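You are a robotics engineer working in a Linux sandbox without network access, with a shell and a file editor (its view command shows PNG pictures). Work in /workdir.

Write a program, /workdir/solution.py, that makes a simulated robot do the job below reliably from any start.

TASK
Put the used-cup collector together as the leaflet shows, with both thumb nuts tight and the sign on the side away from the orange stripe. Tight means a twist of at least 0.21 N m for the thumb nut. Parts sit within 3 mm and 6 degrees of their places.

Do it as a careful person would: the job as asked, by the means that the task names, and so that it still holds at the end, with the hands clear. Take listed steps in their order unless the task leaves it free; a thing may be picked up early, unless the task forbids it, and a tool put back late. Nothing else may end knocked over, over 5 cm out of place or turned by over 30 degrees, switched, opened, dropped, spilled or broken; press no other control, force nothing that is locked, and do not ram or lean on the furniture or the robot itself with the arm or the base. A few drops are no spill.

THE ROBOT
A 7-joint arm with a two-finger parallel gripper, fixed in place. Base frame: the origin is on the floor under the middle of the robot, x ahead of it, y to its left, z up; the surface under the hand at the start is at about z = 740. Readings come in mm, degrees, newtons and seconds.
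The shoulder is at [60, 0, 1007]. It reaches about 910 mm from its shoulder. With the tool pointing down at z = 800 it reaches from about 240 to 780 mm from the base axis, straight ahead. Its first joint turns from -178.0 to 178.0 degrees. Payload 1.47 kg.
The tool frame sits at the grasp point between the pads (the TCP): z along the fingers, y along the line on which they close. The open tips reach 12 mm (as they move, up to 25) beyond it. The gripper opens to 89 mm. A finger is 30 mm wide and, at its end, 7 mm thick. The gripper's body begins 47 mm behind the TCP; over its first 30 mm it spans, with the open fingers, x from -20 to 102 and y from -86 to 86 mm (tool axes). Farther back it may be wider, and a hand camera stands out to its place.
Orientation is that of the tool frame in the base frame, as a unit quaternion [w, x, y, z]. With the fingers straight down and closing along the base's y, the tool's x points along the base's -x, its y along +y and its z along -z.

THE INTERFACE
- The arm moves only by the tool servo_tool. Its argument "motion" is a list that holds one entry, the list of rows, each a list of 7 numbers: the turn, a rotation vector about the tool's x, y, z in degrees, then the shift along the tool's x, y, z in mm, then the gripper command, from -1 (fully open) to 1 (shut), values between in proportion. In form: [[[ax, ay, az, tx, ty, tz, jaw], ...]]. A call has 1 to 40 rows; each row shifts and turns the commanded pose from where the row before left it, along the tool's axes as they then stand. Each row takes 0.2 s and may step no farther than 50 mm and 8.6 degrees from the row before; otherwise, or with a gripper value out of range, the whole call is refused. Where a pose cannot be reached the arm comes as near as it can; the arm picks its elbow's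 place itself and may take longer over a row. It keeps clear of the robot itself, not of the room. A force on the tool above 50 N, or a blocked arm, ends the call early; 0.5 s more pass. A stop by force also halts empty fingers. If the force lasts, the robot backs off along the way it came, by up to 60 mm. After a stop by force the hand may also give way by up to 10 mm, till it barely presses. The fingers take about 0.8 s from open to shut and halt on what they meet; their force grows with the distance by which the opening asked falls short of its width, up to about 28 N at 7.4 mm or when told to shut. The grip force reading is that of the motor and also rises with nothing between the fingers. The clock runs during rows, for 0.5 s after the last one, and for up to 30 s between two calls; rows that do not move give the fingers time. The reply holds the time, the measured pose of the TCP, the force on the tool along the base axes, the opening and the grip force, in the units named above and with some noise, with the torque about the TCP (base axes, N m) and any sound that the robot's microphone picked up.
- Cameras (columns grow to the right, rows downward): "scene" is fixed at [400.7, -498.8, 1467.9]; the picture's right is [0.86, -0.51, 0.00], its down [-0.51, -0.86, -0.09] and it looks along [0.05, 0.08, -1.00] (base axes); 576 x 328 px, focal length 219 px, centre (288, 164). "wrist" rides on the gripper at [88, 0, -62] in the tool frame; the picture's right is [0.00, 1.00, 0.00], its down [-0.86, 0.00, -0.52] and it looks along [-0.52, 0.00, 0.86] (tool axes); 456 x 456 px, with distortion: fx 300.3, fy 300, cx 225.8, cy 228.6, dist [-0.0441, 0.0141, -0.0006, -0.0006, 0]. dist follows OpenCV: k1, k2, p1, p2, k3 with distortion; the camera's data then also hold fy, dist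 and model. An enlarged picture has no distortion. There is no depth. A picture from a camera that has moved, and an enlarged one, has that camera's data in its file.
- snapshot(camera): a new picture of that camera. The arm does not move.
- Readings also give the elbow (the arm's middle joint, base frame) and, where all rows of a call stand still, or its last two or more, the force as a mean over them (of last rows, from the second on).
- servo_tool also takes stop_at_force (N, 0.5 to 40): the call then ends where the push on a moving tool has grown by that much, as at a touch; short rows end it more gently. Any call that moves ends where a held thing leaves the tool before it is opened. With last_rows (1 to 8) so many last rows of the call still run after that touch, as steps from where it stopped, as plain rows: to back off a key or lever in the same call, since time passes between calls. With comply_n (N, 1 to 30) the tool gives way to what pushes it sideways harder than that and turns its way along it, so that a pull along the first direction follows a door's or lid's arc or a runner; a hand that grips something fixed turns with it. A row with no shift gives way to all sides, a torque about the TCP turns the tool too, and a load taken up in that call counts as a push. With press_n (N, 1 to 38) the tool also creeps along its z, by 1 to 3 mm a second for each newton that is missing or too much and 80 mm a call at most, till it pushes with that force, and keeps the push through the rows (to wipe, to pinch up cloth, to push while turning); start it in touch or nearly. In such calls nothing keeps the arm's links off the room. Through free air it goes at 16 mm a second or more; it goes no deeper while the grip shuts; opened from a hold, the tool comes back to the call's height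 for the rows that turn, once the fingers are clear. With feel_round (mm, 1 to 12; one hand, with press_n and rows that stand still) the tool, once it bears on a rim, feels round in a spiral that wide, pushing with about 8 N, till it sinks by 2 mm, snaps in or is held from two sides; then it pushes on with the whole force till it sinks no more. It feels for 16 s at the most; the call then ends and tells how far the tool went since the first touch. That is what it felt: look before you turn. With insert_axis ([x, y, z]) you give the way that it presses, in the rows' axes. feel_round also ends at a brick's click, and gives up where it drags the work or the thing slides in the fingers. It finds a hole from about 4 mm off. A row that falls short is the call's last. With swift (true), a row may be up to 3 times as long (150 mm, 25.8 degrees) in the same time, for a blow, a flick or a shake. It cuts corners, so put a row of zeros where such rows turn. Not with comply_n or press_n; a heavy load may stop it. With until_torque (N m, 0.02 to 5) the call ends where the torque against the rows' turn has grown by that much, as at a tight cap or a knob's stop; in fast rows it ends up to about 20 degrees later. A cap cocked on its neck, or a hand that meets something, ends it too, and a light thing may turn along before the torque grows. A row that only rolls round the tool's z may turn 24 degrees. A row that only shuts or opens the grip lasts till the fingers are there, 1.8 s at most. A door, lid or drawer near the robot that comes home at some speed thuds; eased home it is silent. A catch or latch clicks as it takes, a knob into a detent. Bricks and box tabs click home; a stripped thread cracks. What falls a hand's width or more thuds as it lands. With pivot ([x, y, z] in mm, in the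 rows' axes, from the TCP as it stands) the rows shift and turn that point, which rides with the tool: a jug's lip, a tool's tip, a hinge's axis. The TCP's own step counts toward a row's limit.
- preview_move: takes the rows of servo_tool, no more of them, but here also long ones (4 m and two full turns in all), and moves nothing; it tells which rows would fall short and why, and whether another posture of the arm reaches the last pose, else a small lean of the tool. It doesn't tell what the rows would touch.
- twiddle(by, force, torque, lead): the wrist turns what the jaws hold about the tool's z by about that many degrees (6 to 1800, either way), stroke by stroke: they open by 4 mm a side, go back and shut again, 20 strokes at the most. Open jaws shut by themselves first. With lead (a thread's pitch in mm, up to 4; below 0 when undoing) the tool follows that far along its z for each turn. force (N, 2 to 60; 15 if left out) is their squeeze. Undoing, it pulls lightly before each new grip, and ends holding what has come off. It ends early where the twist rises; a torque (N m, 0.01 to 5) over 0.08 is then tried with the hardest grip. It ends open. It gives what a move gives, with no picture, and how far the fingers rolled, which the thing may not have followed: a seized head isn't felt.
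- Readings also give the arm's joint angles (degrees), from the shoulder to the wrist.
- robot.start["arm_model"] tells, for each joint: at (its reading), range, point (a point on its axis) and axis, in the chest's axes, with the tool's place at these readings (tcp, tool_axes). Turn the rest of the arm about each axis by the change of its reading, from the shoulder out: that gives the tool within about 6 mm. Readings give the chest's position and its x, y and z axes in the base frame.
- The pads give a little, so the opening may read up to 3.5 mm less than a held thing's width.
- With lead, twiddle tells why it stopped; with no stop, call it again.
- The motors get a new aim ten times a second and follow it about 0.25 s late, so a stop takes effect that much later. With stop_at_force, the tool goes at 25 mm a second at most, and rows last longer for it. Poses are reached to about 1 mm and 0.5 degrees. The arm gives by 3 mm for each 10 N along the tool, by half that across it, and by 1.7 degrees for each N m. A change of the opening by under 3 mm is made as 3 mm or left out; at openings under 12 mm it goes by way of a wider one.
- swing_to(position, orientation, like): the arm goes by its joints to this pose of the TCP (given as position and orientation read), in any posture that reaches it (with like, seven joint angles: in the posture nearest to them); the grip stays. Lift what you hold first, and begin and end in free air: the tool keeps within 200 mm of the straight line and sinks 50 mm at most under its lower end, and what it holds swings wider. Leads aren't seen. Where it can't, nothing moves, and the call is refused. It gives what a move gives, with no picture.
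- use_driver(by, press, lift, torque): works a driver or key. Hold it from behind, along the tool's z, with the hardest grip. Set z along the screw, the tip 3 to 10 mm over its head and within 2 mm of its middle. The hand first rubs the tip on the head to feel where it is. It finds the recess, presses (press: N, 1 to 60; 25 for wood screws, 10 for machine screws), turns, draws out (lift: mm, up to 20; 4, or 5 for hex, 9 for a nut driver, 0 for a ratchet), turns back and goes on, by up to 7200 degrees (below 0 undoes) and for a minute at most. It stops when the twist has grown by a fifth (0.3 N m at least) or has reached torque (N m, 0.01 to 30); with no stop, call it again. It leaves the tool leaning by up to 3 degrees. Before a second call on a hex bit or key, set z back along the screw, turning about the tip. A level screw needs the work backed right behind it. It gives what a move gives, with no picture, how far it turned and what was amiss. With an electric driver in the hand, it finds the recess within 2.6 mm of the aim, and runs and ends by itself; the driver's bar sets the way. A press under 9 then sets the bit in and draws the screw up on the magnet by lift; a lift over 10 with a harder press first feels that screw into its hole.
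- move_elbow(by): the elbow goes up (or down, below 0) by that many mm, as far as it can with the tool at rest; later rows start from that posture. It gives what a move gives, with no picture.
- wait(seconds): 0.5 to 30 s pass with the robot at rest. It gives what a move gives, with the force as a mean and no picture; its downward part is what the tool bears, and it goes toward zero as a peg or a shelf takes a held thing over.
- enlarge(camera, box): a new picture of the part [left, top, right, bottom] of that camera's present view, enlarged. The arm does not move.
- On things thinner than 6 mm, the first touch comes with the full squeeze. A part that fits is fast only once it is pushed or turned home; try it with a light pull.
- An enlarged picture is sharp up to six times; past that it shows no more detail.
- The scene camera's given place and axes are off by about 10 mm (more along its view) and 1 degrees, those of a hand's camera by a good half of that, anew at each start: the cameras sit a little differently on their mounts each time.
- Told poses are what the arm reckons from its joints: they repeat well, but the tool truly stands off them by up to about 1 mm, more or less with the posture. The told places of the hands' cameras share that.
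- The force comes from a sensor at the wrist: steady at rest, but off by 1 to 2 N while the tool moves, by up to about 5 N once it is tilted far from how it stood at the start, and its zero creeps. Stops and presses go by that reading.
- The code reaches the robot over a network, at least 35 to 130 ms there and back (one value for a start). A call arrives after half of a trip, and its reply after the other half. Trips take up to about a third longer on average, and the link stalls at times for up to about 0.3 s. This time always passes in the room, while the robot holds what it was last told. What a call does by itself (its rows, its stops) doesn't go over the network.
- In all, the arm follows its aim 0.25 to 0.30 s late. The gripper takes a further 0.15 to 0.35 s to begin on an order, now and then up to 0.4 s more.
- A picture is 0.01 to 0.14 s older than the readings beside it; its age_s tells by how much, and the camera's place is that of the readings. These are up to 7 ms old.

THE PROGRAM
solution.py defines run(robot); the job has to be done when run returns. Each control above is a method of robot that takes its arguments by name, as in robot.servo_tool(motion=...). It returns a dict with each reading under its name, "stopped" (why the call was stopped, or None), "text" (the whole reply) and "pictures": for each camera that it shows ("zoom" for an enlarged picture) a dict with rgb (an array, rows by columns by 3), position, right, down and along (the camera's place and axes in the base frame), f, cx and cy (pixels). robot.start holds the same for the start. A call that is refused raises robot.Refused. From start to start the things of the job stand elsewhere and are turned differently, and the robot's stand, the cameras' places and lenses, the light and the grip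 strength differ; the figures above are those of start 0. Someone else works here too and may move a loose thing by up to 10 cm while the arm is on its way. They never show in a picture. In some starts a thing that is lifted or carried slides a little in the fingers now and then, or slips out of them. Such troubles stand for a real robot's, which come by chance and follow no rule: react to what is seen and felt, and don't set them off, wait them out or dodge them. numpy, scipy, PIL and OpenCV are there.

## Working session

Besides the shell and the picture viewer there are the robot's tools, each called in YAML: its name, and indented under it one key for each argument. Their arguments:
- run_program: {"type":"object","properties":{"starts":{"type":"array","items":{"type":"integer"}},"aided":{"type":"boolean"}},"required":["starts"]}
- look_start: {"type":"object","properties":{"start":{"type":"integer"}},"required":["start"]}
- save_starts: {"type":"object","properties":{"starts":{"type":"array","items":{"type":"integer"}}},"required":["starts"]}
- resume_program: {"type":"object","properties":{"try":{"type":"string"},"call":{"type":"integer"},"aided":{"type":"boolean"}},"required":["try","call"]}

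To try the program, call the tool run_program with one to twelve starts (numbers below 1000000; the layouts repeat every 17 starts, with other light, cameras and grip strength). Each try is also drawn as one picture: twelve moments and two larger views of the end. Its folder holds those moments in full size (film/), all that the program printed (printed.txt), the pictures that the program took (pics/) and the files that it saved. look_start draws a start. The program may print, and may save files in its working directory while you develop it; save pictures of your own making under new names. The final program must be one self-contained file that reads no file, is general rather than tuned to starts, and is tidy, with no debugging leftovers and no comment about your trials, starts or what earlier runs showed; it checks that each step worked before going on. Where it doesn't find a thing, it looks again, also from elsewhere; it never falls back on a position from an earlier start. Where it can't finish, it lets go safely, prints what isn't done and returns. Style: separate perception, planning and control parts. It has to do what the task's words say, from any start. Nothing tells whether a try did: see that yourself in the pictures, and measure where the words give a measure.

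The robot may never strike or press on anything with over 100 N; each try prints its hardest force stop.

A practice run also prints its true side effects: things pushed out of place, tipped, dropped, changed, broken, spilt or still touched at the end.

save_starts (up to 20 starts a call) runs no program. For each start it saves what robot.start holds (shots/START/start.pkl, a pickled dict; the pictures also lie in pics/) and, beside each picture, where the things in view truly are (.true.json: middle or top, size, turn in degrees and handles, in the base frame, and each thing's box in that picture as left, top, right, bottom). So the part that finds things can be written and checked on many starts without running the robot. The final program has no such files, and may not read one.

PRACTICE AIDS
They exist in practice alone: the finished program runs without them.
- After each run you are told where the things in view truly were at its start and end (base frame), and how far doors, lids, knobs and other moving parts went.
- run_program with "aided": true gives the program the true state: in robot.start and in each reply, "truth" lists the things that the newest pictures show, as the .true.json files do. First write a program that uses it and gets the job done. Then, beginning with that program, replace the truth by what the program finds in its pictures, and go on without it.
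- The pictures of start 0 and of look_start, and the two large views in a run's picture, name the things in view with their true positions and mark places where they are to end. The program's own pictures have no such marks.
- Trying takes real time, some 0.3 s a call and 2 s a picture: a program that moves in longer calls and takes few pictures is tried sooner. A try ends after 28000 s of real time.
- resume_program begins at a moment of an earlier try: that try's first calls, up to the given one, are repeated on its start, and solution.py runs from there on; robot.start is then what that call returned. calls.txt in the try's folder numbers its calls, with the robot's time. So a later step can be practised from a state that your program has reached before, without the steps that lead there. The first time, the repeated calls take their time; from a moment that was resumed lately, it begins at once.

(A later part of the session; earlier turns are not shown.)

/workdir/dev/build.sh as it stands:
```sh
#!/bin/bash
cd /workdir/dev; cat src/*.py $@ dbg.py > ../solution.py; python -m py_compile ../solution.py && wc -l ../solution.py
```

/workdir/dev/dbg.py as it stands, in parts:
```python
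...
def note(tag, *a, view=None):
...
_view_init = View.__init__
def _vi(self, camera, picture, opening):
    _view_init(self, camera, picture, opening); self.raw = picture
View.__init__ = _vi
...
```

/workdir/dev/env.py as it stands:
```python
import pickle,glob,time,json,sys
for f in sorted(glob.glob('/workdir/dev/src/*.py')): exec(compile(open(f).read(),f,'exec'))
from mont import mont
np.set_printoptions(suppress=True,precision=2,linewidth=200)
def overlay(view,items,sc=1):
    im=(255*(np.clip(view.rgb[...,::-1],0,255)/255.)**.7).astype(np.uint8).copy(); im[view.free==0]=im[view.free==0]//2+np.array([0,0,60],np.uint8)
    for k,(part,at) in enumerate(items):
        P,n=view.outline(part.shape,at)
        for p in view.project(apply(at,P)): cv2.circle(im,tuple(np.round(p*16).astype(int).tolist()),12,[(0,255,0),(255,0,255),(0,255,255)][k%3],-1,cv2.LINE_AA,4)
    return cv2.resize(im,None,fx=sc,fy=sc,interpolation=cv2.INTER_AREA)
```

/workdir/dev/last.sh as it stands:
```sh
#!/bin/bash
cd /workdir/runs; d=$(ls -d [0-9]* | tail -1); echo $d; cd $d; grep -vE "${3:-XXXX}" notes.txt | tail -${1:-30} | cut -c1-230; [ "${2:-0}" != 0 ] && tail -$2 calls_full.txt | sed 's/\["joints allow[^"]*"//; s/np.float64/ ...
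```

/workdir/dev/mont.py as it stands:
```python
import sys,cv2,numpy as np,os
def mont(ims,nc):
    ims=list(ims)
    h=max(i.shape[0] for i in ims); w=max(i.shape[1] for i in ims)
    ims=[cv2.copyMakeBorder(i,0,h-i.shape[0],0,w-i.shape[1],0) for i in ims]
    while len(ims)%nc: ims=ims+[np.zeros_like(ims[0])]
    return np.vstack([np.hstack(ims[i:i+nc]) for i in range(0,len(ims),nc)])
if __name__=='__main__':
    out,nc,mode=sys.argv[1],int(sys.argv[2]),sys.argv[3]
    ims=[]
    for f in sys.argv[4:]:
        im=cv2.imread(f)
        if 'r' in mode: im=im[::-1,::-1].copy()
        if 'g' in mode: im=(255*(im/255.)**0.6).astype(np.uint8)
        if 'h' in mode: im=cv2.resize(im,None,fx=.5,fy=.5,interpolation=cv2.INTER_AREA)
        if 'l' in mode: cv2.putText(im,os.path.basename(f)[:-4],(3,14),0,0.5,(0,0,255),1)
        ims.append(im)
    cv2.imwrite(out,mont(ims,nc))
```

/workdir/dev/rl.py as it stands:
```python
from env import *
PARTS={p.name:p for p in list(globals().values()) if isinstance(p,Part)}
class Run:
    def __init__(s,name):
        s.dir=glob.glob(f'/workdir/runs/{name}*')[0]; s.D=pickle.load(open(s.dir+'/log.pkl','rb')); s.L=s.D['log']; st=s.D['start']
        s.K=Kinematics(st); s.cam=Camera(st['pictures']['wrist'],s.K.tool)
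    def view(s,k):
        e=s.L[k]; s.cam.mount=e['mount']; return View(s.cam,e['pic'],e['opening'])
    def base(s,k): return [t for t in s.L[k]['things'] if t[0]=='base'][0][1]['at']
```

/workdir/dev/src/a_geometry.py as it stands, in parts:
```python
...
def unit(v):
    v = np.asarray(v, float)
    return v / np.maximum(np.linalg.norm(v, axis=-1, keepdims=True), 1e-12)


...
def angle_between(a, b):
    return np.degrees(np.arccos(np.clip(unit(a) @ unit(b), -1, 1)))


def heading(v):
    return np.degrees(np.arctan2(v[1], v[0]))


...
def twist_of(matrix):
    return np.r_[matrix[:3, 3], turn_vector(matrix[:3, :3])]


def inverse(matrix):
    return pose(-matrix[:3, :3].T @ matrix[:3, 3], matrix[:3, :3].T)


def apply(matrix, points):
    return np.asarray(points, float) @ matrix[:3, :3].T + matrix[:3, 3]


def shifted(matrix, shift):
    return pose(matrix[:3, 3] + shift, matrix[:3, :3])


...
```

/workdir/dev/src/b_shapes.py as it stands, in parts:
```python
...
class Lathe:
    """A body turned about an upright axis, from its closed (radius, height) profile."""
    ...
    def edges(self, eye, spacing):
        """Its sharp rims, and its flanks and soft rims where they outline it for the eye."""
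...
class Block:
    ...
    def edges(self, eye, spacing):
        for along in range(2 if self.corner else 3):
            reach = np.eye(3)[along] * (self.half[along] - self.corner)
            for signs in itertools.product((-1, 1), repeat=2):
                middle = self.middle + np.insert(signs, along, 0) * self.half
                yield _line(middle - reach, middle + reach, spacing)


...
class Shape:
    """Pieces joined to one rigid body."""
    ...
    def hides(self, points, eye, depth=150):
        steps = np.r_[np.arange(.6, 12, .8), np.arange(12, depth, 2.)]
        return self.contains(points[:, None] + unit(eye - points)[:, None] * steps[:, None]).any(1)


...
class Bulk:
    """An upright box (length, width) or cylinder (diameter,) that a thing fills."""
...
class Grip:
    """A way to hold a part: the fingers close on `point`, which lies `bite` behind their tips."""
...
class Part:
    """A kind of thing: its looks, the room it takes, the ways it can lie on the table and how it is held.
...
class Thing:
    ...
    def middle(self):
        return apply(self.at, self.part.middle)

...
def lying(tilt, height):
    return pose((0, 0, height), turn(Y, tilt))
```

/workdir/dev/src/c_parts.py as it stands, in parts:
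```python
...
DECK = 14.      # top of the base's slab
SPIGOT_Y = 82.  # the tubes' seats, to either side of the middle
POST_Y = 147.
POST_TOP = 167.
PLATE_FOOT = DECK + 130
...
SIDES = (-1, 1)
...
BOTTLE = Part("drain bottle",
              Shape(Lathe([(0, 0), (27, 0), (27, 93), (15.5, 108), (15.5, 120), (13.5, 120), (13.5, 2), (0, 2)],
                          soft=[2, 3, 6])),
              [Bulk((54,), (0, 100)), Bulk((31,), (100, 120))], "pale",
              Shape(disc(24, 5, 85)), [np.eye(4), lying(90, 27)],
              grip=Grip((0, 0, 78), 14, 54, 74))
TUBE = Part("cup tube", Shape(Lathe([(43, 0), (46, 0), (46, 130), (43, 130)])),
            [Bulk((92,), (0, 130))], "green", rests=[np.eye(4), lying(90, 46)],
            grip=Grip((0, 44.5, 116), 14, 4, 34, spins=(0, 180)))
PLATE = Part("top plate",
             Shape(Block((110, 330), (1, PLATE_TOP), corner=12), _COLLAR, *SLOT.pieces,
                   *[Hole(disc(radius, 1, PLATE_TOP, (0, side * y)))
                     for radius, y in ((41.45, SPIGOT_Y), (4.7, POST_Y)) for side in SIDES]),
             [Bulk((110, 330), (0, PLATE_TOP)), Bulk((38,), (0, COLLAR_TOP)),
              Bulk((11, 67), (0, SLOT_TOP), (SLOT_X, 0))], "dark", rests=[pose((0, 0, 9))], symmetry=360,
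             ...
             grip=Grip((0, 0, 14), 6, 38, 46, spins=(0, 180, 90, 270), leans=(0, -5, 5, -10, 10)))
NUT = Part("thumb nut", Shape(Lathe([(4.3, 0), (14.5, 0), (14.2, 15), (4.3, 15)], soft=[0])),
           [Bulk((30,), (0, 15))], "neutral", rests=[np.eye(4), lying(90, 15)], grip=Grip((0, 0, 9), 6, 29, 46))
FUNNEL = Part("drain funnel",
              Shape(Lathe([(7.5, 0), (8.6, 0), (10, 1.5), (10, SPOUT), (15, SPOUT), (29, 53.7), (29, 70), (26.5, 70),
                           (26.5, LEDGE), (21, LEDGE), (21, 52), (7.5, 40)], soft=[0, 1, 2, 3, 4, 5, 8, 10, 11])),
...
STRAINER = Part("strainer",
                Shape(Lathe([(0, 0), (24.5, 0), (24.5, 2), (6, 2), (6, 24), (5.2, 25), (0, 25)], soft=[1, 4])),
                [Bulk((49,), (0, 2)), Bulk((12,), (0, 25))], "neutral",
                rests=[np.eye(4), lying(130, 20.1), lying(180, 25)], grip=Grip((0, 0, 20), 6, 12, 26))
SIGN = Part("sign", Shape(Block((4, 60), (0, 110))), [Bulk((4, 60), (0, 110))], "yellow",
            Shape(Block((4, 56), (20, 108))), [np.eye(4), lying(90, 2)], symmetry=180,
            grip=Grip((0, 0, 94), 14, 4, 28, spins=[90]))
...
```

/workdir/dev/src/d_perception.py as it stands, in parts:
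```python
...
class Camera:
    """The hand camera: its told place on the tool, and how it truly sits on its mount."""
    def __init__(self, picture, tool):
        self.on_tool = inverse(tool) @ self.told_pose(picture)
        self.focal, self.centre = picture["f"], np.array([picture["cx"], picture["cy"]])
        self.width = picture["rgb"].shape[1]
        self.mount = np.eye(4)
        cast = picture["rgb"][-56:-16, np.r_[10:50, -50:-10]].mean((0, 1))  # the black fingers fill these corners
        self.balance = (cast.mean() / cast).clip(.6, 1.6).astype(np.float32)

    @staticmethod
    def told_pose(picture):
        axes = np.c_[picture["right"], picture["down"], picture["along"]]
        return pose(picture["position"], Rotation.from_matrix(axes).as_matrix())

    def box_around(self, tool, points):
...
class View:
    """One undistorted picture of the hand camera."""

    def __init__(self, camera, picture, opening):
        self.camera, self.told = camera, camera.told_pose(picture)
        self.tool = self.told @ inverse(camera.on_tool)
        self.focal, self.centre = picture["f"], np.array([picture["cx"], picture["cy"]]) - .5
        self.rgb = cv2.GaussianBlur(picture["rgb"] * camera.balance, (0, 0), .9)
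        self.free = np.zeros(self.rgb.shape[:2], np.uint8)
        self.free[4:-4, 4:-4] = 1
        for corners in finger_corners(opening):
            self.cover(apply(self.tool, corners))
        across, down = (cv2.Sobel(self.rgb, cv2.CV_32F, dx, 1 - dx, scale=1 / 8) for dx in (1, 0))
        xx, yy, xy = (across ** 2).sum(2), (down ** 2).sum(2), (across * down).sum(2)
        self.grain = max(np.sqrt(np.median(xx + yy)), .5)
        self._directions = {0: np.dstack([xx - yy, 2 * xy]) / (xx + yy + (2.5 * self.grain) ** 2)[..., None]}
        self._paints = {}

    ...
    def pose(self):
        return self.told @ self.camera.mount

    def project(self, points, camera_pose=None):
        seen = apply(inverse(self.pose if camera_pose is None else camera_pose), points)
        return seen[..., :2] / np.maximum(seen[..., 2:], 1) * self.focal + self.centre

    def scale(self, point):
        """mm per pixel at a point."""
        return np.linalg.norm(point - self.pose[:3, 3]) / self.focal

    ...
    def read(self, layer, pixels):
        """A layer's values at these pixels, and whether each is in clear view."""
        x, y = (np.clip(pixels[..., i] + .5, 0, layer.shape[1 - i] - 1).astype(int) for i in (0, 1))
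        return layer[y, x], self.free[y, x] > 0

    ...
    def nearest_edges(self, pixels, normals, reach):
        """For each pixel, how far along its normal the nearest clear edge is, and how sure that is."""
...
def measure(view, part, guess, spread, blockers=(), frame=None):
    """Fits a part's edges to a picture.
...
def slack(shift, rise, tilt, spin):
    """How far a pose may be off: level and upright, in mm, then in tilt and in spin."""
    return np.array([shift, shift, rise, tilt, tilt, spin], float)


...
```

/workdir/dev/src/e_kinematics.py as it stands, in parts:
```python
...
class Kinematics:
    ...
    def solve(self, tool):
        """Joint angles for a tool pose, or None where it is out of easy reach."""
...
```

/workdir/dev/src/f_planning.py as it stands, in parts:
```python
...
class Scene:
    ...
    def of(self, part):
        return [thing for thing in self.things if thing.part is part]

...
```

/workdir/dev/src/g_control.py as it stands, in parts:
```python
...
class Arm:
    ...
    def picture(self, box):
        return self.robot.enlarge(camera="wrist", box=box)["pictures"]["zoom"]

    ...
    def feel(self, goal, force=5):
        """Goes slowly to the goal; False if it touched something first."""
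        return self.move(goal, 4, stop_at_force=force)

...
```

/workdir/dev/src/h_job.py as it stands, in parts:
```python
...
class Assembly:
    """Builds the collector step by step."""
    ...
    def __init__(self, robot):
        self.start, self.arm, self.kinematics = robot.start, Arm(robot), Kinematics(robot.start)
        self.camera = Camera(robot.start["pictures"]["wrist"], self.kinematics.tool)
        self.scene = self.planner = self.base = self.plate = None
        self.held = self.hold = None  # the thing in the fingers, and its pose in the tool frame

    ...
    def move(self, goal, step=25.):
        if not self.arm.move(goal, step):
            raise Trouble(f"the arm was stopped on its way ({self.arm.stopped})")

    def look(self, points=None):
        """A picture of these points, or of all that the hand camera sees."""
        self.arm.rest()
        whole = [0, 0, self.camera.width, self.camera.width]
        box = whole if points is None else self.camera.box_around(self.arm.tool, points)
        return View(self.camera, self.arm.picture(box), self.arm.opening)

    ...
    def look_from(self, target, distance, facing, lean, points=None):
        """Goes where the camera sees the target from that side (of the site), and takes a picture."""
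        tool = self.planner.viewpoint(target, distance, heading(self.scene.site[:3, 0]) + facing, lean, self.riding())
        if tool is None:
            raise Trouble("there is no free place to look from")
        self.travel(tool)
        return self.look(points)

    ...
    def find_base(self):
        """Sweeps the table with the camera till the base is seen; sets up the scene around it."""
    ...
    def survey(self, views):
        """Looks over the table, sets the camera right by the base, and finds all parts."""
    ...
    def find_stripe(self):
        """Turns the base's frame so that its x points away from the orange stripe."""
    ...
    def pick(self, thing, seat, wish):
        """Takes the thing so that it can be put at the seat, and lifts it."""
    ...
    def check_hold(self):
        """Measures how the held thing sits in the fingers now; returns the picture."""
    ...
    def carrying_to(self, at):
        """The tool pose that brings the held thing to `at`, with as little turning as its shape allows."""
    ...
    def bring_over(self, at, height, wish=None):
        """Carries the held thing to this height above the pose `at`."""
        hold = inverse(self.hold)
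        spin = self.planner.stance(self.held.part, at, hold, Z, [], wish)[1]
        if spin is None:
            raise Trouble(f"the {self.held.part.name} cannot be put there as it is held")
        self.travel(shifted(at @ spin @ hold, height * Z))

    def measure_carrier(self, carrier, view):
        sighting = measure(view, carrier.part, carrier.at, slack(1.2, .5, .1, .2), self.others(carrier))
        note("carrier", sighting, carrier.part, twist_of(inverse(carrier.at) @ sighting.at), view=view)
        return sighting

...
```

View /workdir/runs/016_start6/film.png

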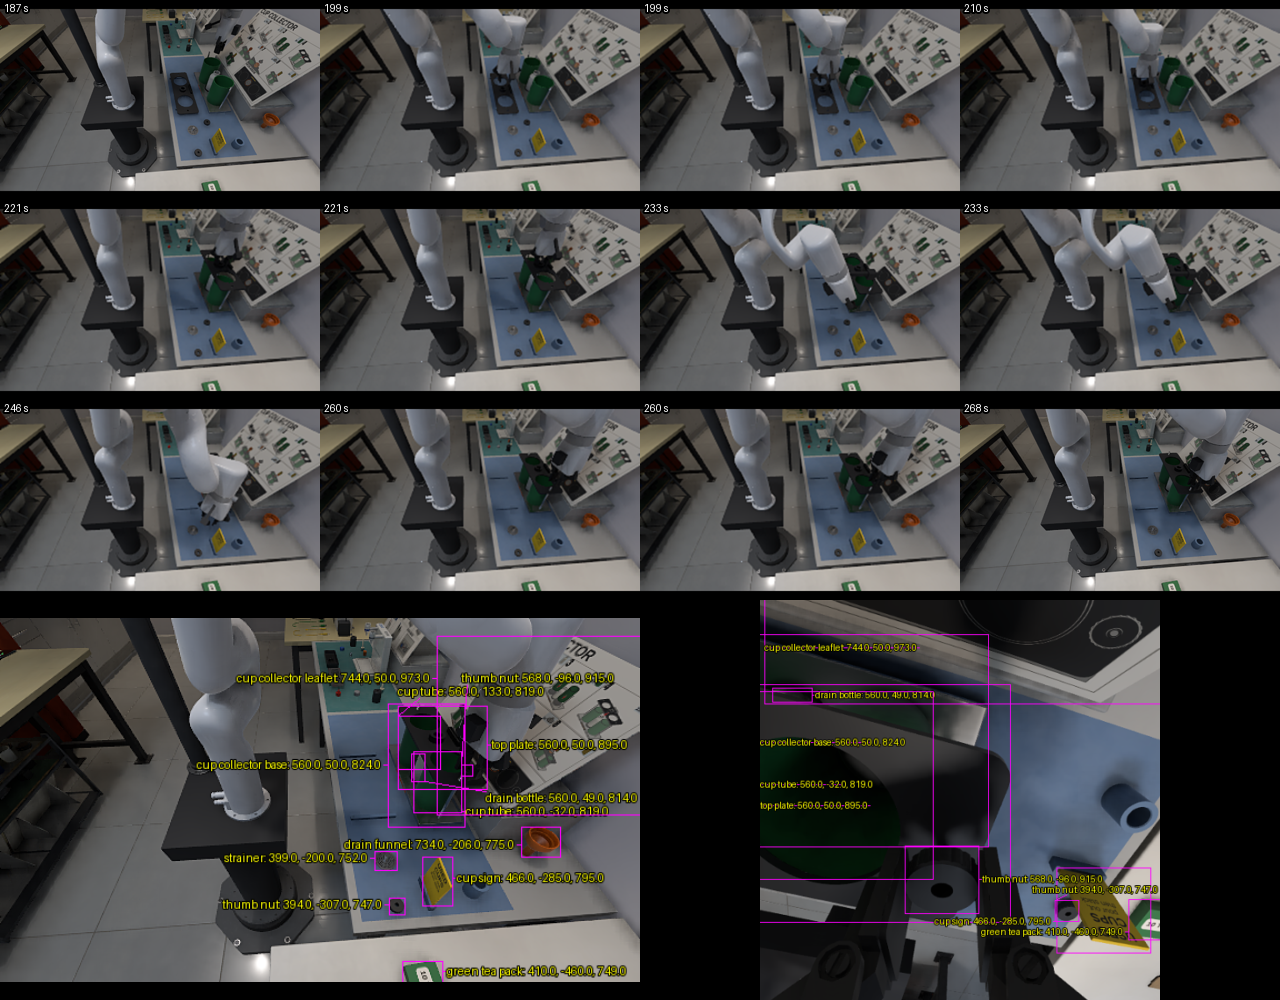

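```bash
cd /workdir/dev; cat > t10.py <<'EOF'
from rl import *
for name in ('013_start6','015_start6','016_start6'):
    R=Run(name); print(name)
    for k,e in enumerate(R.L):
        if e['pic'] is None: continue
        told=Camera.told_pose(e['pic'])
        print(k,e['tag'][:8], twist_of(inverse(e['tool'])@told), e['tool'][:3,3], 'facing %.0f'%heading(e['tool'][:3,0]), 'lean %.0f'%angle_between(e['tool'][:3,2],-Z), {q:e['pic'][q] for q in e['pic'] if q in('age_s',)})
st=R.D['start']; print(st['position'],st['orientation'],R.K.tool[:3,3], twist_of(R.K.tool))
print({k:v for k,v in st['pictures']['wrist'].items() if k!='rgb'})
print({k:v for k,v in e['pic'].items() if k!='rgb'})
EOF
python t10.py
```

```text
013_start6
2 stripe [ 86.08  -0.47 -62.1  -24.43 -24.5   87.62] [400.8 -67.6 926.9] facing -131 lean 20 {'age_s': 0.022}
3 locate [ 86.49  -0.24 -61.91 -24.34 -24.25  87.66] [ 508.4 -171.3 1008. ] facing -1 lean 31 {'age_s': 0.026}
4 before g [ 85.76  -0.26 -62.12 -24.45 -24.57  87.58] [ 547.5 -171.5  884.2] facing -135 lean 0 {'age_s': 0.023}
6 in hand [ 85.8   -0.72 -62.26 -24.37 -24.45  87.61] [ 547.9 -171.4  865.4] facing -135 lean 0 {'age_s': 0.045}
7 in hand [ 85.63  -0.82 -62.35 -24.39 -24.6   87.59] [559.9  49.8 865.1] facing -120 lean 1 {'age_s': 0.019}
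8 carrier [ 85.63  -0.82 -62.35 -24.39 -24.6   87.59] [559.9  49.8 865.1] facing -120 lean 1 {'age_s': 0.019}
11 fitted [ 85.62  -0.71 -62.19 -24.43 -24.48  87.65] [560.8  50.4 910.3] facing -120 lean 1 {'age_s': 0.028}
12 locate [ 86.58   0.26 -61.99 -24.32 -24.37  87.62] [ 502.   307.9 1029.4] facing -1 lean 31 {'age_s': 0.017}
13 before g [ 86.47  -0.94 -62.26 -24.42 -24.6   87.5 ] [496.5 305.  903.6] facing -90 lean 0 {'age_s': 0.049}
15 in hand [ 86.19  -1.06 -62.38 -24.36 -24.46  87.52] [496.9 304.8 905.4] facing -90 lean 0 {'age_s': 0.019}
16 in hand [ 85.82  -0.95 -62.54 -24.37 -24.5   87.56] [523.1 -10.1 910.7] facing -120 lean 0 {'age_s': 0.043}
17 carrier [ 85.82  -0.95 -62.54 -24.37 -24.5   87.56] [523.1 -10.1 910.7] facing -120 lean 0 {'age_s': 0.043}
20 fitted [ 85.72  -0.92 -62.01 -24.39 -24.57  87.68] [522.7 -10.8 949.4] facing -120 lean 0 {'age_s': 0.036}
21 locate [ 86.52   0.1  -61.9  -24.32 -24.34  87.66] [ 323.3  404.8 1031. ] facing -1 lean 31 {'age_s': 0.049}
22 before g [ 87.21   0.81 -62.13 -24.29 -24.37  87.7 ] [384.8 365.6 904.8] facing 30 lean 0 {'age_s': 0.04}
24 in hand [ 86.94   0.55 -62.18 -24.27 -24.38  87.69] [384.6 365.4 905.9] facing 30 lean 0 {'age_s': 0.044}
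25 in hand [ 85.56   0.49 -62.43 -24.52 -24.41  87.64] [591.5 164.3 910.7] facing 135 lean 0 {'age_s': 0.046}
26 carrier [ 85.56   0.49 -62.43 -24.52 -24.41  87.64] [591.5 164.3 910.7] facing 135 lean 0 {'age_s': 0.046}
29 fitted [ 85.37   0.66 -62.1  -24.5  -24.33  87.64] [591.2 163.5 948.8] facing 135 lean 0 {'age_s': 0.033}
31 locate [ 86.49   0.23 -61.93 -24.29 -24.36  87.63] [ 358.3   50.  1054.8] facing -1 lean 31 {'age_s': 0.031}
32 before g [ 86.32  -1.27 -62.27 -24.33 -24.44  87.6 ] [397.2  50.1 803.9] facing -90 lean 1 {'age_s': 0.029}
33 met [ 86.5   -1.24 -62.3  -24.42 -24.54  87.49] [395.8  50.3 784.2] facing -90 lean 0 {'age_s': 0.026}
35 locate [ 86.17   0.2  -61.77 -24.28 -24.29  87.67] [ 356.6   50.7 1053.9] facing -1 lean 31 {'age_s': 0.018}
36 before g [ 86.29  -0.78 -62.31 -24.34 -24.45  87.61] [397.2  50.2 803.4] facing -90 lean 1 {'age_s': 0.049}
37 met [ 86.37  -0.81 -62.54 -24.36 -24.55  87.62] [395.6  50.4 783.9] facing -90 lean 0 {'age_s': 0.026}
015_start6
0 locate [ 86.23   0.23 -62.08 -24.32 -24.32  87.68] [ 357.9   50.  1055.1] facing -0 lean 31 {'age_s': 0.027}
1 before g [ 86.09  -0.77 -62.41 -24.3  -24.52  87.58] [396.7  50.  805.9] facing -90 lean 1 {'age_s': 0.031}
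3 in hand [ 86.38  -1.02 -62.36 -24.4  -24.45  87.63] [395.8  50.1 822.4] facing -90 lean 0 {'age_s': 0.018}
4 in hand [ 86.38  -1.02 -62.16 -24.4  -24.46  87.61] [560.8  49.6 957.1] facing -90 lean 0 {'age_s': 0.026}
5 carrier [ 86.38  -1.02 -62.16 -24.4  -24.46  87.61] [560.8  49.6 957.1] facing -90 lean 0 {'age_s': 0.026}
9 fitted [ 86.28  -0.55 -62.37 -24.31 -24.5   87.66] [559.7  51.4 989.5] facing -91 lean 1 {'age_s': 0.024}
016_start6
0 locate [ 86.25   0.2  -62.28 -24.31 -24.24  87.74] [ 434.7 -167.8  919.1] facing -1 lean 31 {'age_s': 0.037}
1 before g [ 85.58  -0.46 -62.35 -24.39 -24.59  87.55] [ 472.5 -169.   788.3] facing -135 lean 1 {'age_s': 0.039}
3 in hand [ 85.66  -0.77 -62.36 -24.46 -24.45  87.71] [ 474.9 -167.6  807.1] facing -135 lean 0 {'age_s': 0.047}
4 in hand [ 87.02   0.55 -62.07 -24.36 -24.35  87.59] [561.2 -96.8 955.3] facing 15 lean 0 {'age_s': 0.04}
5 carrier [ 87.02   0.55 -62.07 -24.36 -24.35  87.59] [561.2 -96.8 955.3] facing 15 lean 0 {'age_s': 0.04}
6 carrier [ 87.02   0.55 -62.07 -24.36 -24.35  87.59] [561.2 -96.8 955.3] facing 15 lean 0 {'age_s': 0.04}
7 carrier [ 87.05   0.45 -62.07 -24.36 -24.35  87.59] [561.2 -96.9 955.3] facing 15 lean 0 {'age_s': 0.026}
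8 carrier [ 87.05   0.45 -62.07 -24.36 -24.35  87.59] [561.2 -96.9 955.3] facing 15 lean 0 {'age_s': 0.026}
10 lowered [ 86.67   0.67 -62.3  -24.31 -24.32  87.63] [565.  -96.1 934.7] facing 15 lean 3 {'age_s': 0.039}
11 in hand [ 86.67   0.67 -62.3  -24.31 -24.32  87.64] [565.1 -96.1 934.7] facing 15 lean 3 {'age_s': 0.044}
[460.3, -47.9, 1004.5] [-0.001, -0.001, 1.0, 0.0] [ 460.12  -48.12 1004.5 ] [ 460.12  -48.12 1004.5     0.17 -179.93    0.01]
{'position': array([ 375.1,  -48.3, 1066.7]), 'right': array([-0.,  1.,  0.]), 'down': array([0.86, 0.  , 0.52]), 'along': array([ 0.52,  0.  , -0.86]), 'f': 300.3, 'cx': 225.8, 'cy': 228.6, 'fy': 300.0, 'dist': array([-0.04,  0.01, -0.  , -0.  ,  0.  ]), 'model': 'radial', 'age_s': 0.041}
{'position': array([ 645.8,  -75. , 1001.3]), 'right': array([ 0.26, -0.97, -0.  ]), 'down': array([-0.85, -0.23,  0.47]), 'along': array([-0.46, -0.12, -0.88]), 'f': 289.8, 'cx': 225.2, 'cy': 228.1, 'age_s': 0.044}
```

```bash
cd /workdir/dev; python - <<'EOF'
import re
p='src/d_perception.py'; s=open(p).read()
s=s.replace('''        self.on_tool = inverse(tool) @ self.told_pose(picture)
''','''        self.on_tool = inverse(tool) @ pose(picture["position"], self.axes(picture))
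''')
s=s.replace('''    def told_pose(picture):
        axes = np.c_[picture["right"], picture["down"], picture["along"]]
        return pose(picture["position"], Rotation.from_matrix(axes).as_matrix())
''','''    def axes(picture):
        return Rotation.from_matrix(np.c_[picture["right"], picture["down"], picture["along"]]).as_matrix()
''')
s=s.replace('''    def __init__(self, camera, picture, opening):
        self.camera, self.told = camera, camera.told_pose(picture)
        self.tool = self.told @ inverse(camera.on_tool)
''','''    def __init__(self, camera, picture, tcp, opening):
        self.camera, self.tool = camera, pose(tcp, camera.axes(picture) @ camera.on_tool[:3, :3].T)
        self.told = self.tool @ camera.on_tool
''')
open(p,'w').write(s)
p='src/h_job.py'; s=open(p).read()
s=s.replace("View(self.camera, self.arm.picture(box), self.arm.opening)","View(self.camera, self.arm.picture(box), self.arm.tool[:3, 3], self.arm.opening)")
open(p,'w').write(s)
p='dbg.py'; s=open(p).read()
s=s.replace('''def _vi(self, camera, picture, opening):
    _view_init(self, camera, picture, opening); self.raw = picture''','''def _vi(self, camera, picture, tcp, opening):
    _view_init(self, camera, picture, tcp, opening); self.raw = dict(picture, tcp=tcp, opening=opening)''')
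open(p,'w').write(s)
p='rl.py'; s=open(p).read()
s=s.replace("return View(s.cam,e['pic'],e['opening'])","return View(s.cam,e['pic'],e['pic'].get('tcp',e['tool'][:3,3]),e['pic'].get('opening',e['opening']))")
open(p,'w').write(s)
EOF
cat > x.py <<'EOF'


def experiment(robot):
    job = Assembly(robot)
    job.survey([job.find_base()])
    note("things", [(t.part.name, twist_of(inverse(job.base.at) @ t.at).round(1).tolist()) for t in job.scene.things])
    note("surveyed")
    box = np.array(list(itertools.product((-1, 1), repeat=3)))
    nut = min(job.scene.of(NUT), key=lambda t: t.middle[1])
    for facing, lean, d in ((180, 31, 190), (90, -35, 210), (135, -35, 210), (45, -40, 210)):
        try:
            v = job.look_from(nut.middle, d, facing, lean, nut.middle + 12 * box)
            note("nut", measure(v, NUT, nut.at, slack(2, .5, .5, 1)), NUT, view=v)
        except Trouble as t: print(t)
    for part, size in ((SIGN, 50), (STRAINER, 20)):
        th = job.scene.of(part)[0]
        for facing, lean, d in ((180, 31, 260), (90, -30, 260), (20, -30, 260)):
            try:
                v = job.look_from(th.middle, d, facing, lean, th.middle + size * box)
                note(part.name, measure(v, part, th.at, slack(2, .5, 2, 2)), part, view=v)
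            except Trouble as t: print(t)
EOF
./build.sh x.py
```

```text
1428 ../solution.py
```

run_program:
  starts: [6]

```text
start 6: the program ran to its end; ended at 126 s after 72 calls; force stops 0; side effects: none; picture: runs/017_start6/film.png
truly, at the start (base frame, mm): drain bottle middle [547.0, -172.0, 800.0], turned -82.0 degrees; top plate middle [395.0, 50.0, 761.0], turned -90.0 degrees; cup tube middle [362.0, 405.0, 805.0], turned -133.0 degrees; cup tube middle [541.0, 305.0, 805.0], turned 51.0 degrees; drain funnel middle [734.0, -206.0, 775.0], turned -57.0 degrees; strainer middle [399.0, -200.0, 752.0], turned -53.0 degrees; cup sign middle [466.0, -285.0, 795.0], turned -90.0 degrees; thumb nut middle [394.0, -307.0, 747.0], turned -36.0 degrees; thumb nut middle [473.0, -169.0, 747.0], turned -149.0 degrees; cup collector base middle [560.0, 50.0, 824.0], turned -90.0 degrees; cup collector leaflet middle [744.0, 50.0, 973.0], turned -90.0 degrees
truly, at the end (base frame, mm): drain bottle middle [547.0, -172.0, 800.0], turned -82.0 degrees; top plate middle [395.0, 50.0, 761.0], turned -90.0 degrees; cup tube middle [362.0, 405.0, 805.0], turned -133.0 degrees; cup tube middle [541.0, 305.0, 805.0], turned 51.0 degrees; drain funnel middle [734.0, -206.0, 775.0], turned -57.0 degrees; strainer middle [399.0, -200.0, 752.0], turned -53.0 degrees; cup sign middle [466.0, -285.0, 795.0], turned -90.0 degrees; thumb nut middle [394.0, -307.0, 747.0], turned -36.0 degrees; thumb nut middle [473.0, -169.0, 747.0], turned -149.0 degrees; green tea pack middle [410.0, -460.0, 749.0], turned -86.0 degrees; cup collector base middle [560.0, 50.0, 824.0], turned -90.0 degrees
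real 93 s, cpu 41 s
```

```bash
cd /workdir/dev; ./last.sh 20 0; cd ../runs/017_start6; python ../../dev/mont.py /workdir/dev/m1.png 4 r n*.png; ls
```

```text
017_start6
0/32 calibration: 8 0.17 [ 5.79 -1.67  4.48  0.22 -0.02 -0.81] [559.97  50.49 740.75   0.01  -0.09   0.05]
1/32 things: [('base', [0.0, 0.0, 0.0, 0.0, 0.0, 0.0]), ('top plate', [-164.3, -1.0, 11.1, -0.2, -0.4, -0.2]), ('cup tube', [-19.4, 256.4, -2.3, -1.0, -0.1, -0.0]), ('cup tube', [-198.4, 354.3, -0.8, 0.0, 0.1, -0.0]), ('drain bott
2/32 surveyed:
3/36 nut: thumb nut m0.88 e0.88 v1.00 at[-166.6 -356.1   -1.7] tilt0.5
4/40 nut: thumb nut m0.61 e0.61 v1.00 at[-165.6 -354.6   -0.6] tilt0.2
5/44 nut: thumb nut m0.57 e0.57 v1.00 at[-166.2 -354.7   -0.8] tilt0.2
6/48 nut: thumb nut m0.60 e0.60 v1.00 at[-165.4 -356.3   -0.2] tilt0.3
7/52 sign: sign m0.95 e0.95 v1.00 at[ -93.9 -336.    -0.7] tilt1.0
8/56 sign: sign m0.77 e0.77 v1.00 at[ -94.6 -333.1   -0.5] tilt1.4
9/60 sign: sign m0.79 e0.79 v1.00 at[ -99.3 -336.3   -0.4] tilt4.3
10/64 strainer: strainer m0.87 e0.87 v1.00 at[-162.  -249.5   -0.6] tilt0.6
11/68 strainer: strainer m0.54 e0.54 v1.00 at[-160.5 -249.3    0.4] tilt0.6
12/72 strainer: strainer m0.64 e0.64 v1.00 at[-162.8 -250.5    1.7] tilt0.1
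calls.txt
calls_full.txt
film
film.png
log.pkl
n003.png
n004.png
n005.png
n006.png
n007.png
n008.png
n009.png
n010.png
n011.png
n012.png
notes.txt
pics
printed.txt
solution.py
```

View /workdir/dev/m1.png

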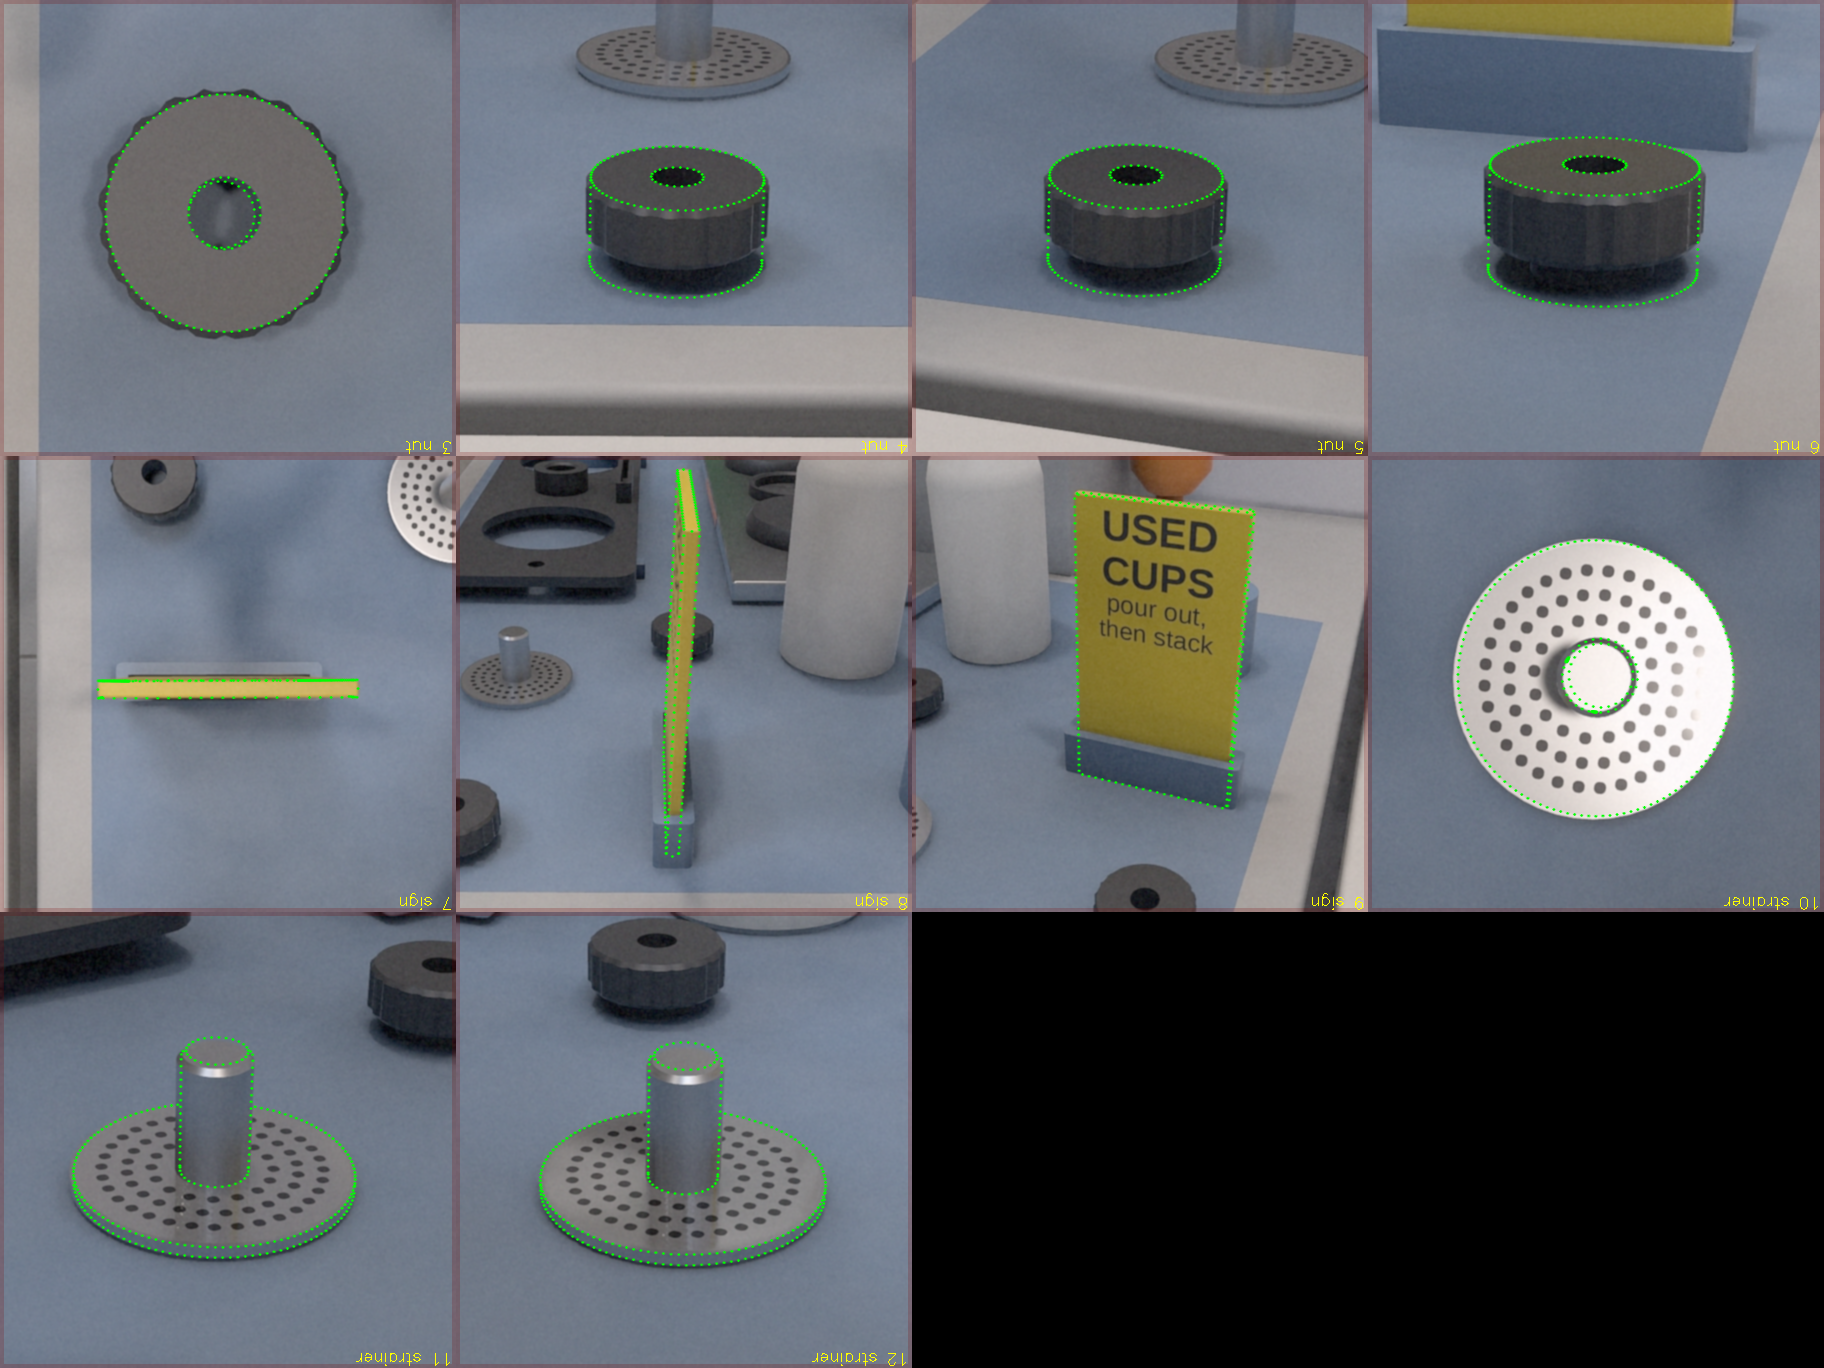

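```bash
cd /workdir/dev; cat > t11.py <<'EOF'
from rl import *
def fit(items, make, th, sig, paint='neutral'):
    th=np.array(th,float); th0=th.copy(); ats=[at for _,at in items]; n=len(th)
    for reach in (8,6,5,4,3,3,3):
        A=np.zeros((n+3*len(items),)*2); b=np.zeros(len(A))
        for i,(v,_) in enumerate(items):
            eye=apply(inverse(ats[i]),v.pose[:3,3]); sp=4*v.scale(ats[i][:3,3])
            sh=make(th); P,W=sh.edges(eye,sp); keep=~sh.hides(P,eye)
            px=v.project(apply(ats[i],P)); al=unit(v.project(apply(ats[i],P+.1*W))-px); N=np.c_[al[:,1],-al[:,0]]
            off,w=v.nearest_edges(px,N,reach); w=w*keep/(1+(off/(.35*reach))**2)**1.5
            J=np.zeros((len(A),len(P)))
            for k in range(n):
                P2,_=make(th+1e-4*np.eye(n)[k]).edges(eye,sp)
                if len(P2)==len(P): J[k]=((v.project(apply(ats[i],P2))-px)*N).sum(1)/1e-4
            for k in range(3): J[n+3*i+k]=((v.project(apply(ats[i],P)+1e-3*np.eye(3)[k])-px)*N).sum(1)/1e-3
            A+=(J*w)@J.T; b+=(J*w)@off
            for k in range(3): A[n+3*i+k,n+3*i+k]+=200; b[n+3*i+k]-=200*(ats[i]-items[i][1])[k,3]
        A[:n,:n]+=np.diag(2/np.array(sig)**2); b[:n]-=2*(th-th0)/np.array(sig)**2
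        d=np.linalg.solve(A,b); th=th+d[:n]; ats=[shifted(at,d[n+3*i:n+3*i+3]) for i,at in enumerate(ats)]
    print(th,[ (a-b[1])[:3,3] for a,b in zip(ats,items)])
    p=Part('x',make(th),[Bulk((30,),(0,15))],paint)
    return [overlay(v,[(p,at)])[::-1,::-1] for (v,_),at in zip(items,ats)]
R=Run('017_start6')
at=pose((394-.4,-307+1.2,740.2))
ims=fit([(R.view(k),at) for k in (3,4,5,6)], lambda t: Shape(Lathe([(t[0],0),(t[1],0),(t[1],t[2]),(t[3],t[2]),(t[3],t[4]),(t[5],15),(t[0],15)],soft=[0,2,4])),[4.3,11,4,14.8,14,14],[.5,2,1,.5,.5,.5])
at=pose((398.6,-199.3,740.2))
ims+=fit([(R.view(k),at) for k in (10,11,12)], lambda t: Shape(Lathe([(0,0),(t[0],0),(t[0],t[1]),(t[2],t[1]),(t[2],24),(t[3],t[4]),(0,t[4])],soft=[1,4])),[24.7,2,6,5.2,25],[.5,.5,.5,.5,.5])
cv2.imwrite('m1.png',mont(ims,4))
EOF
python t11.py
```

```text
[ 4.37 12.34  5.29 14.77 14.11 14.06] [array([ 0.08, -0.11,  0.02]), array([0.72, 0.05, 0.17]), array([ 0.56,  0.1 , -0.01]), array([ 0.2 , -0.25,  0.37])]
[24.75  2.97  6.5   5.5  25.02] [array([-0.23, -0.28,  0.  ]), array([ 0.37, -0.13,  0.2 ]), array([ 0.22, -0.36,  0.1 ])]
```

View /workdir/dev/m1.png

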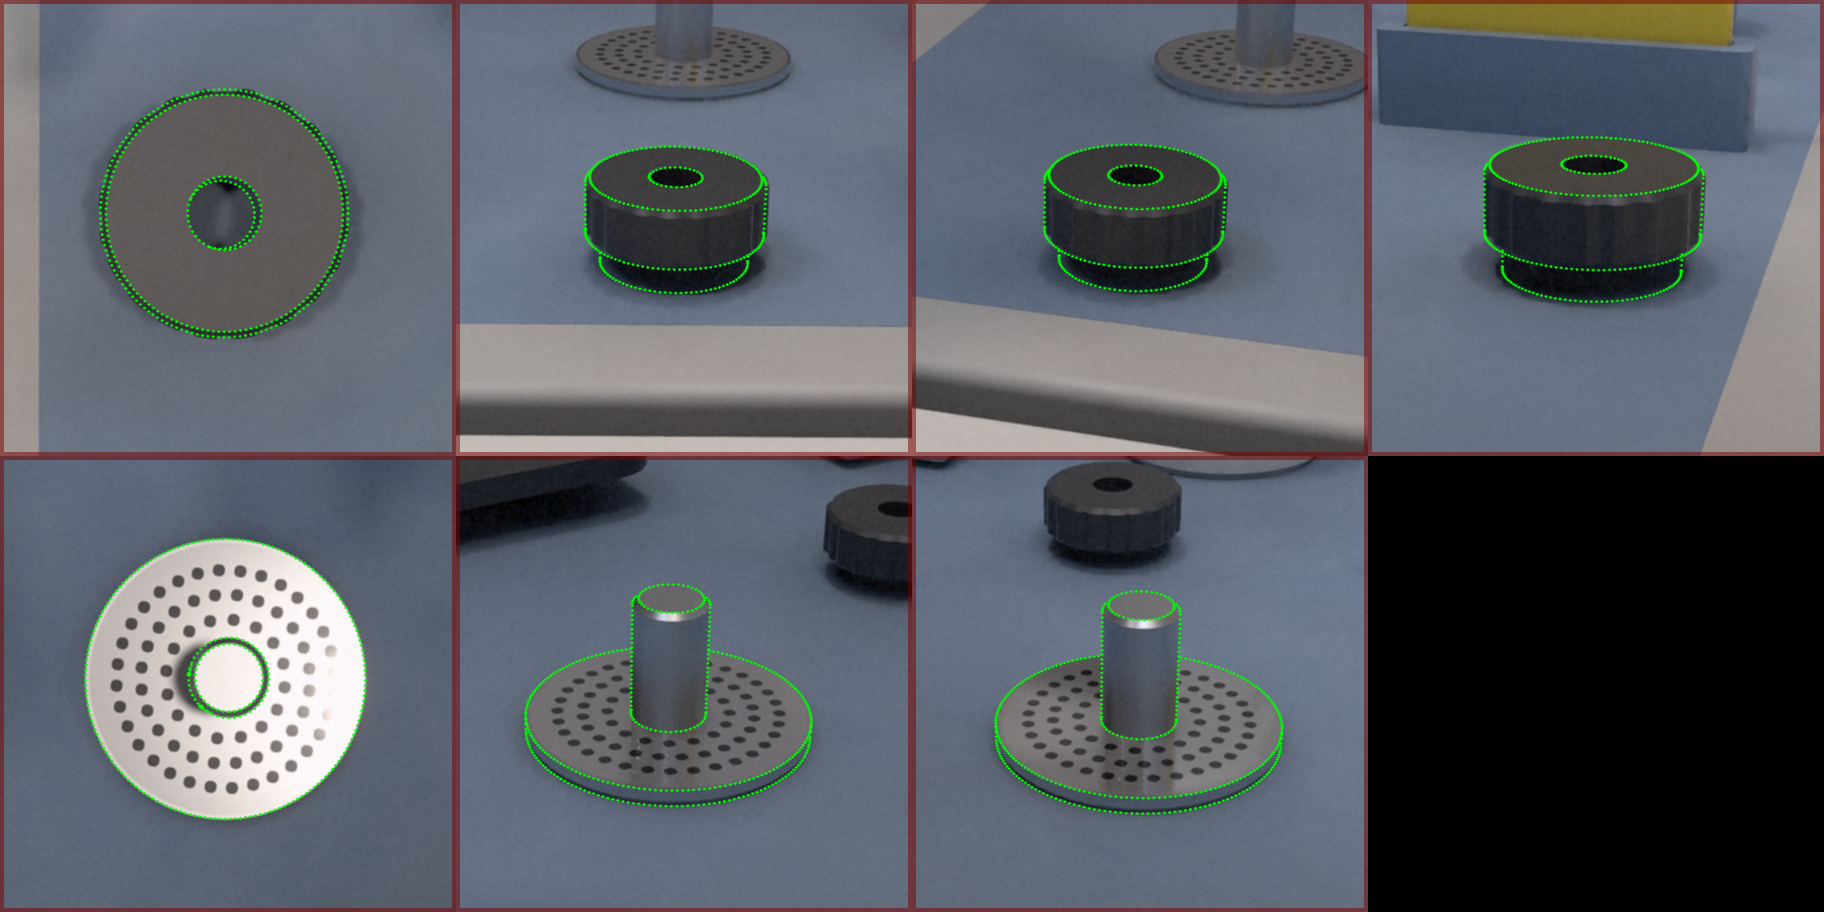

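```bash
cd /workdir/dev; python - <<'EOF'
p='src/c_parts.py'; s=open(p).read()
a=s.index('NUT = Part'); b=s.index('FUNNEL = Part')
s=s[:a]+'''NUT = Part("thumb nut",
           Shape(Lathe([(4.35, 0), (12, 0), (12, 5), (14.8, 5), (14.8, 14), (14.05, 15), (4.35, 15)], soft=[0, 2, 4])),
           [Bulk((30,), (0, 15))], "neutral", rests=[np.eye(4), lying(90, 15)], grip=Grip((0, 0, 10), 7, 30, 46))
'''+s[b:]
s=s.replace('''[(0, 0), (24.5, 0), (24.5, 2), (6, 2), (6, 24), (5.2, 25), (0, 25)], soft=[1, 4])),
                [Bulk((49,), (0, 2)), Bulk((12,), (0, 25))]''','''[(0, 0), (24.75, 0), (24.75, 3), (6.5, 3), (6.5, 24), (5.5, 25), (0, 25)], soft=[1, 4])),
                [Bulk((49.5,), (0, 3)), Bulk((13,), (0, 25))]''')
s=s.replace("Grip((0, 0, 20), 6, 12, 26)","Grip((0, 0, 17), 8, 13, 26)")
open(p,'w').write(s)
EOF
cat > x.py <<'EOF'


def experiment(robot):
    job = Assembly(robot); arm = job.arm
    job.survey([job.find_base()])
    job.find_stripe()
    job.fit(BOTTLE, job.base, pose((0, 0, DECK)), 8)
    for side in SIDES:
        job.fit(TUBE, job.base, pose((0, side * SPIGOT_Y, DECK)), 12)
    note("tubes done")
    plate = job.fit(PLATE, job.base, pose((0, 0, PLATE_FOOT)), POST_TOP - PLATE_FOOT)
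    note("plate done")
    seat = job.base.at @ pose((0, -POST_Y, POST_TOP))
    thing = min(job.scene.of(NUT), key=lambda t: np.linalg.norm(t.middle - seat[:3, 3]))
    job.pick(thing, seat, None)
    job.bring_over(seat, 22)
    view = job.check_hold()
    v = job.look(apply(seat, [(-25, -25, -25), (25, 25, 40), (-25, 25, -25), (25, -25, 40)]))
    s = job.measure_carrier(job.base, v)
    s = job.measure_carrier(plate, v)
    job.move(job.carrying_to(shifted(seat, 5 * Z)), 5)
    note("over", twist_of(inverse(seat) @ arm.tool @ job.hold))
    arm.feel(job.carrying_to(shifted(seat, -14 * Z)), 3)
    note("lowered", twist_of(inverse(seat) @ arm.tool @ job.hold), arm.stopped, arm.force, arm.torque)
    job.check_hold()
    note("end")
EOF
./build.sh x.py
```

```text
1434 ../solution.py
```

run_program:
  starts: [6]

```text
start 6: the program ran to its end; ended at 274 s after 174 calls; force stops 0; side effects: cc nut1 is still touched; picture: runs/018_start6/film.png
truly, at the start (base frame, mm): drain bottle middle [547.0, -172.0, 800.0], turned -82.0 degrees; top plate middle [395.0, 50.0, 761.0], turned -90.0 degrees; cup tube middle [362.0, 405.0, 805.0], turned -133.0 degrees; cup tube middle [541.0, 305.0, 805.0], turned 51.0 degrees; drain funnel middle [734.0, -206.0, 775.0], turned -57.0 degrees; strainer middle [399.0, -200.0, 752.0], turned -53.0 degrees; cup sign middle [466.0, -285.0, 795.0], turned -90.0 degrees; thumb nut middle [394.0, -307.0, 747.0], turned -36.0 degrees; thumb nut middle [473.0, -169.0, 747.0], turned -149.0 degrees; cup collector base middle [560.0, 50.0, 824.0], turned -90.0 degrees; cup collector leaflet middle [744.0, 50.0, 973.0], turned -90.0 degrees
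truly, at the end (base frame, mm): drain bottle middle [560.0, 51.0, 814.0], turned -171.0 degrees; top plate middle [560.0, 50.0, 895.0], turned -90.0 degrees; cup tube middle [560.0, 132.0, 819.0], turned 106.0 degrees; cup tube middle [560.0, -31.0, 819.0], turned 111.0 degrees; drain funnel middle [734.0, -206.0, 775.0], turned -57.0 degrees; strainer middle [399.0, -200.0, 752.0], turned -53.0 degrees; cup sign middle [466.0, -285.0, 795.0], turned -90.0 degrees; thumb nut middle [394.0, -307.0, 747.0], turned -36.0 degrees; thumb nut middle [558.0, -99.0, 915.0], turned -149.0 degrees; cup collector leaflet middle [744.0, 50.0, 973.0], turned -90.0 degrees; cup collector base middle [560.0, 50.0, 824.0], turned -90.0 degrees; green tea pack middle [410.0, -460.0, 749.0], turned -86.0 degrees
real 202 s, cpu 48 s
```

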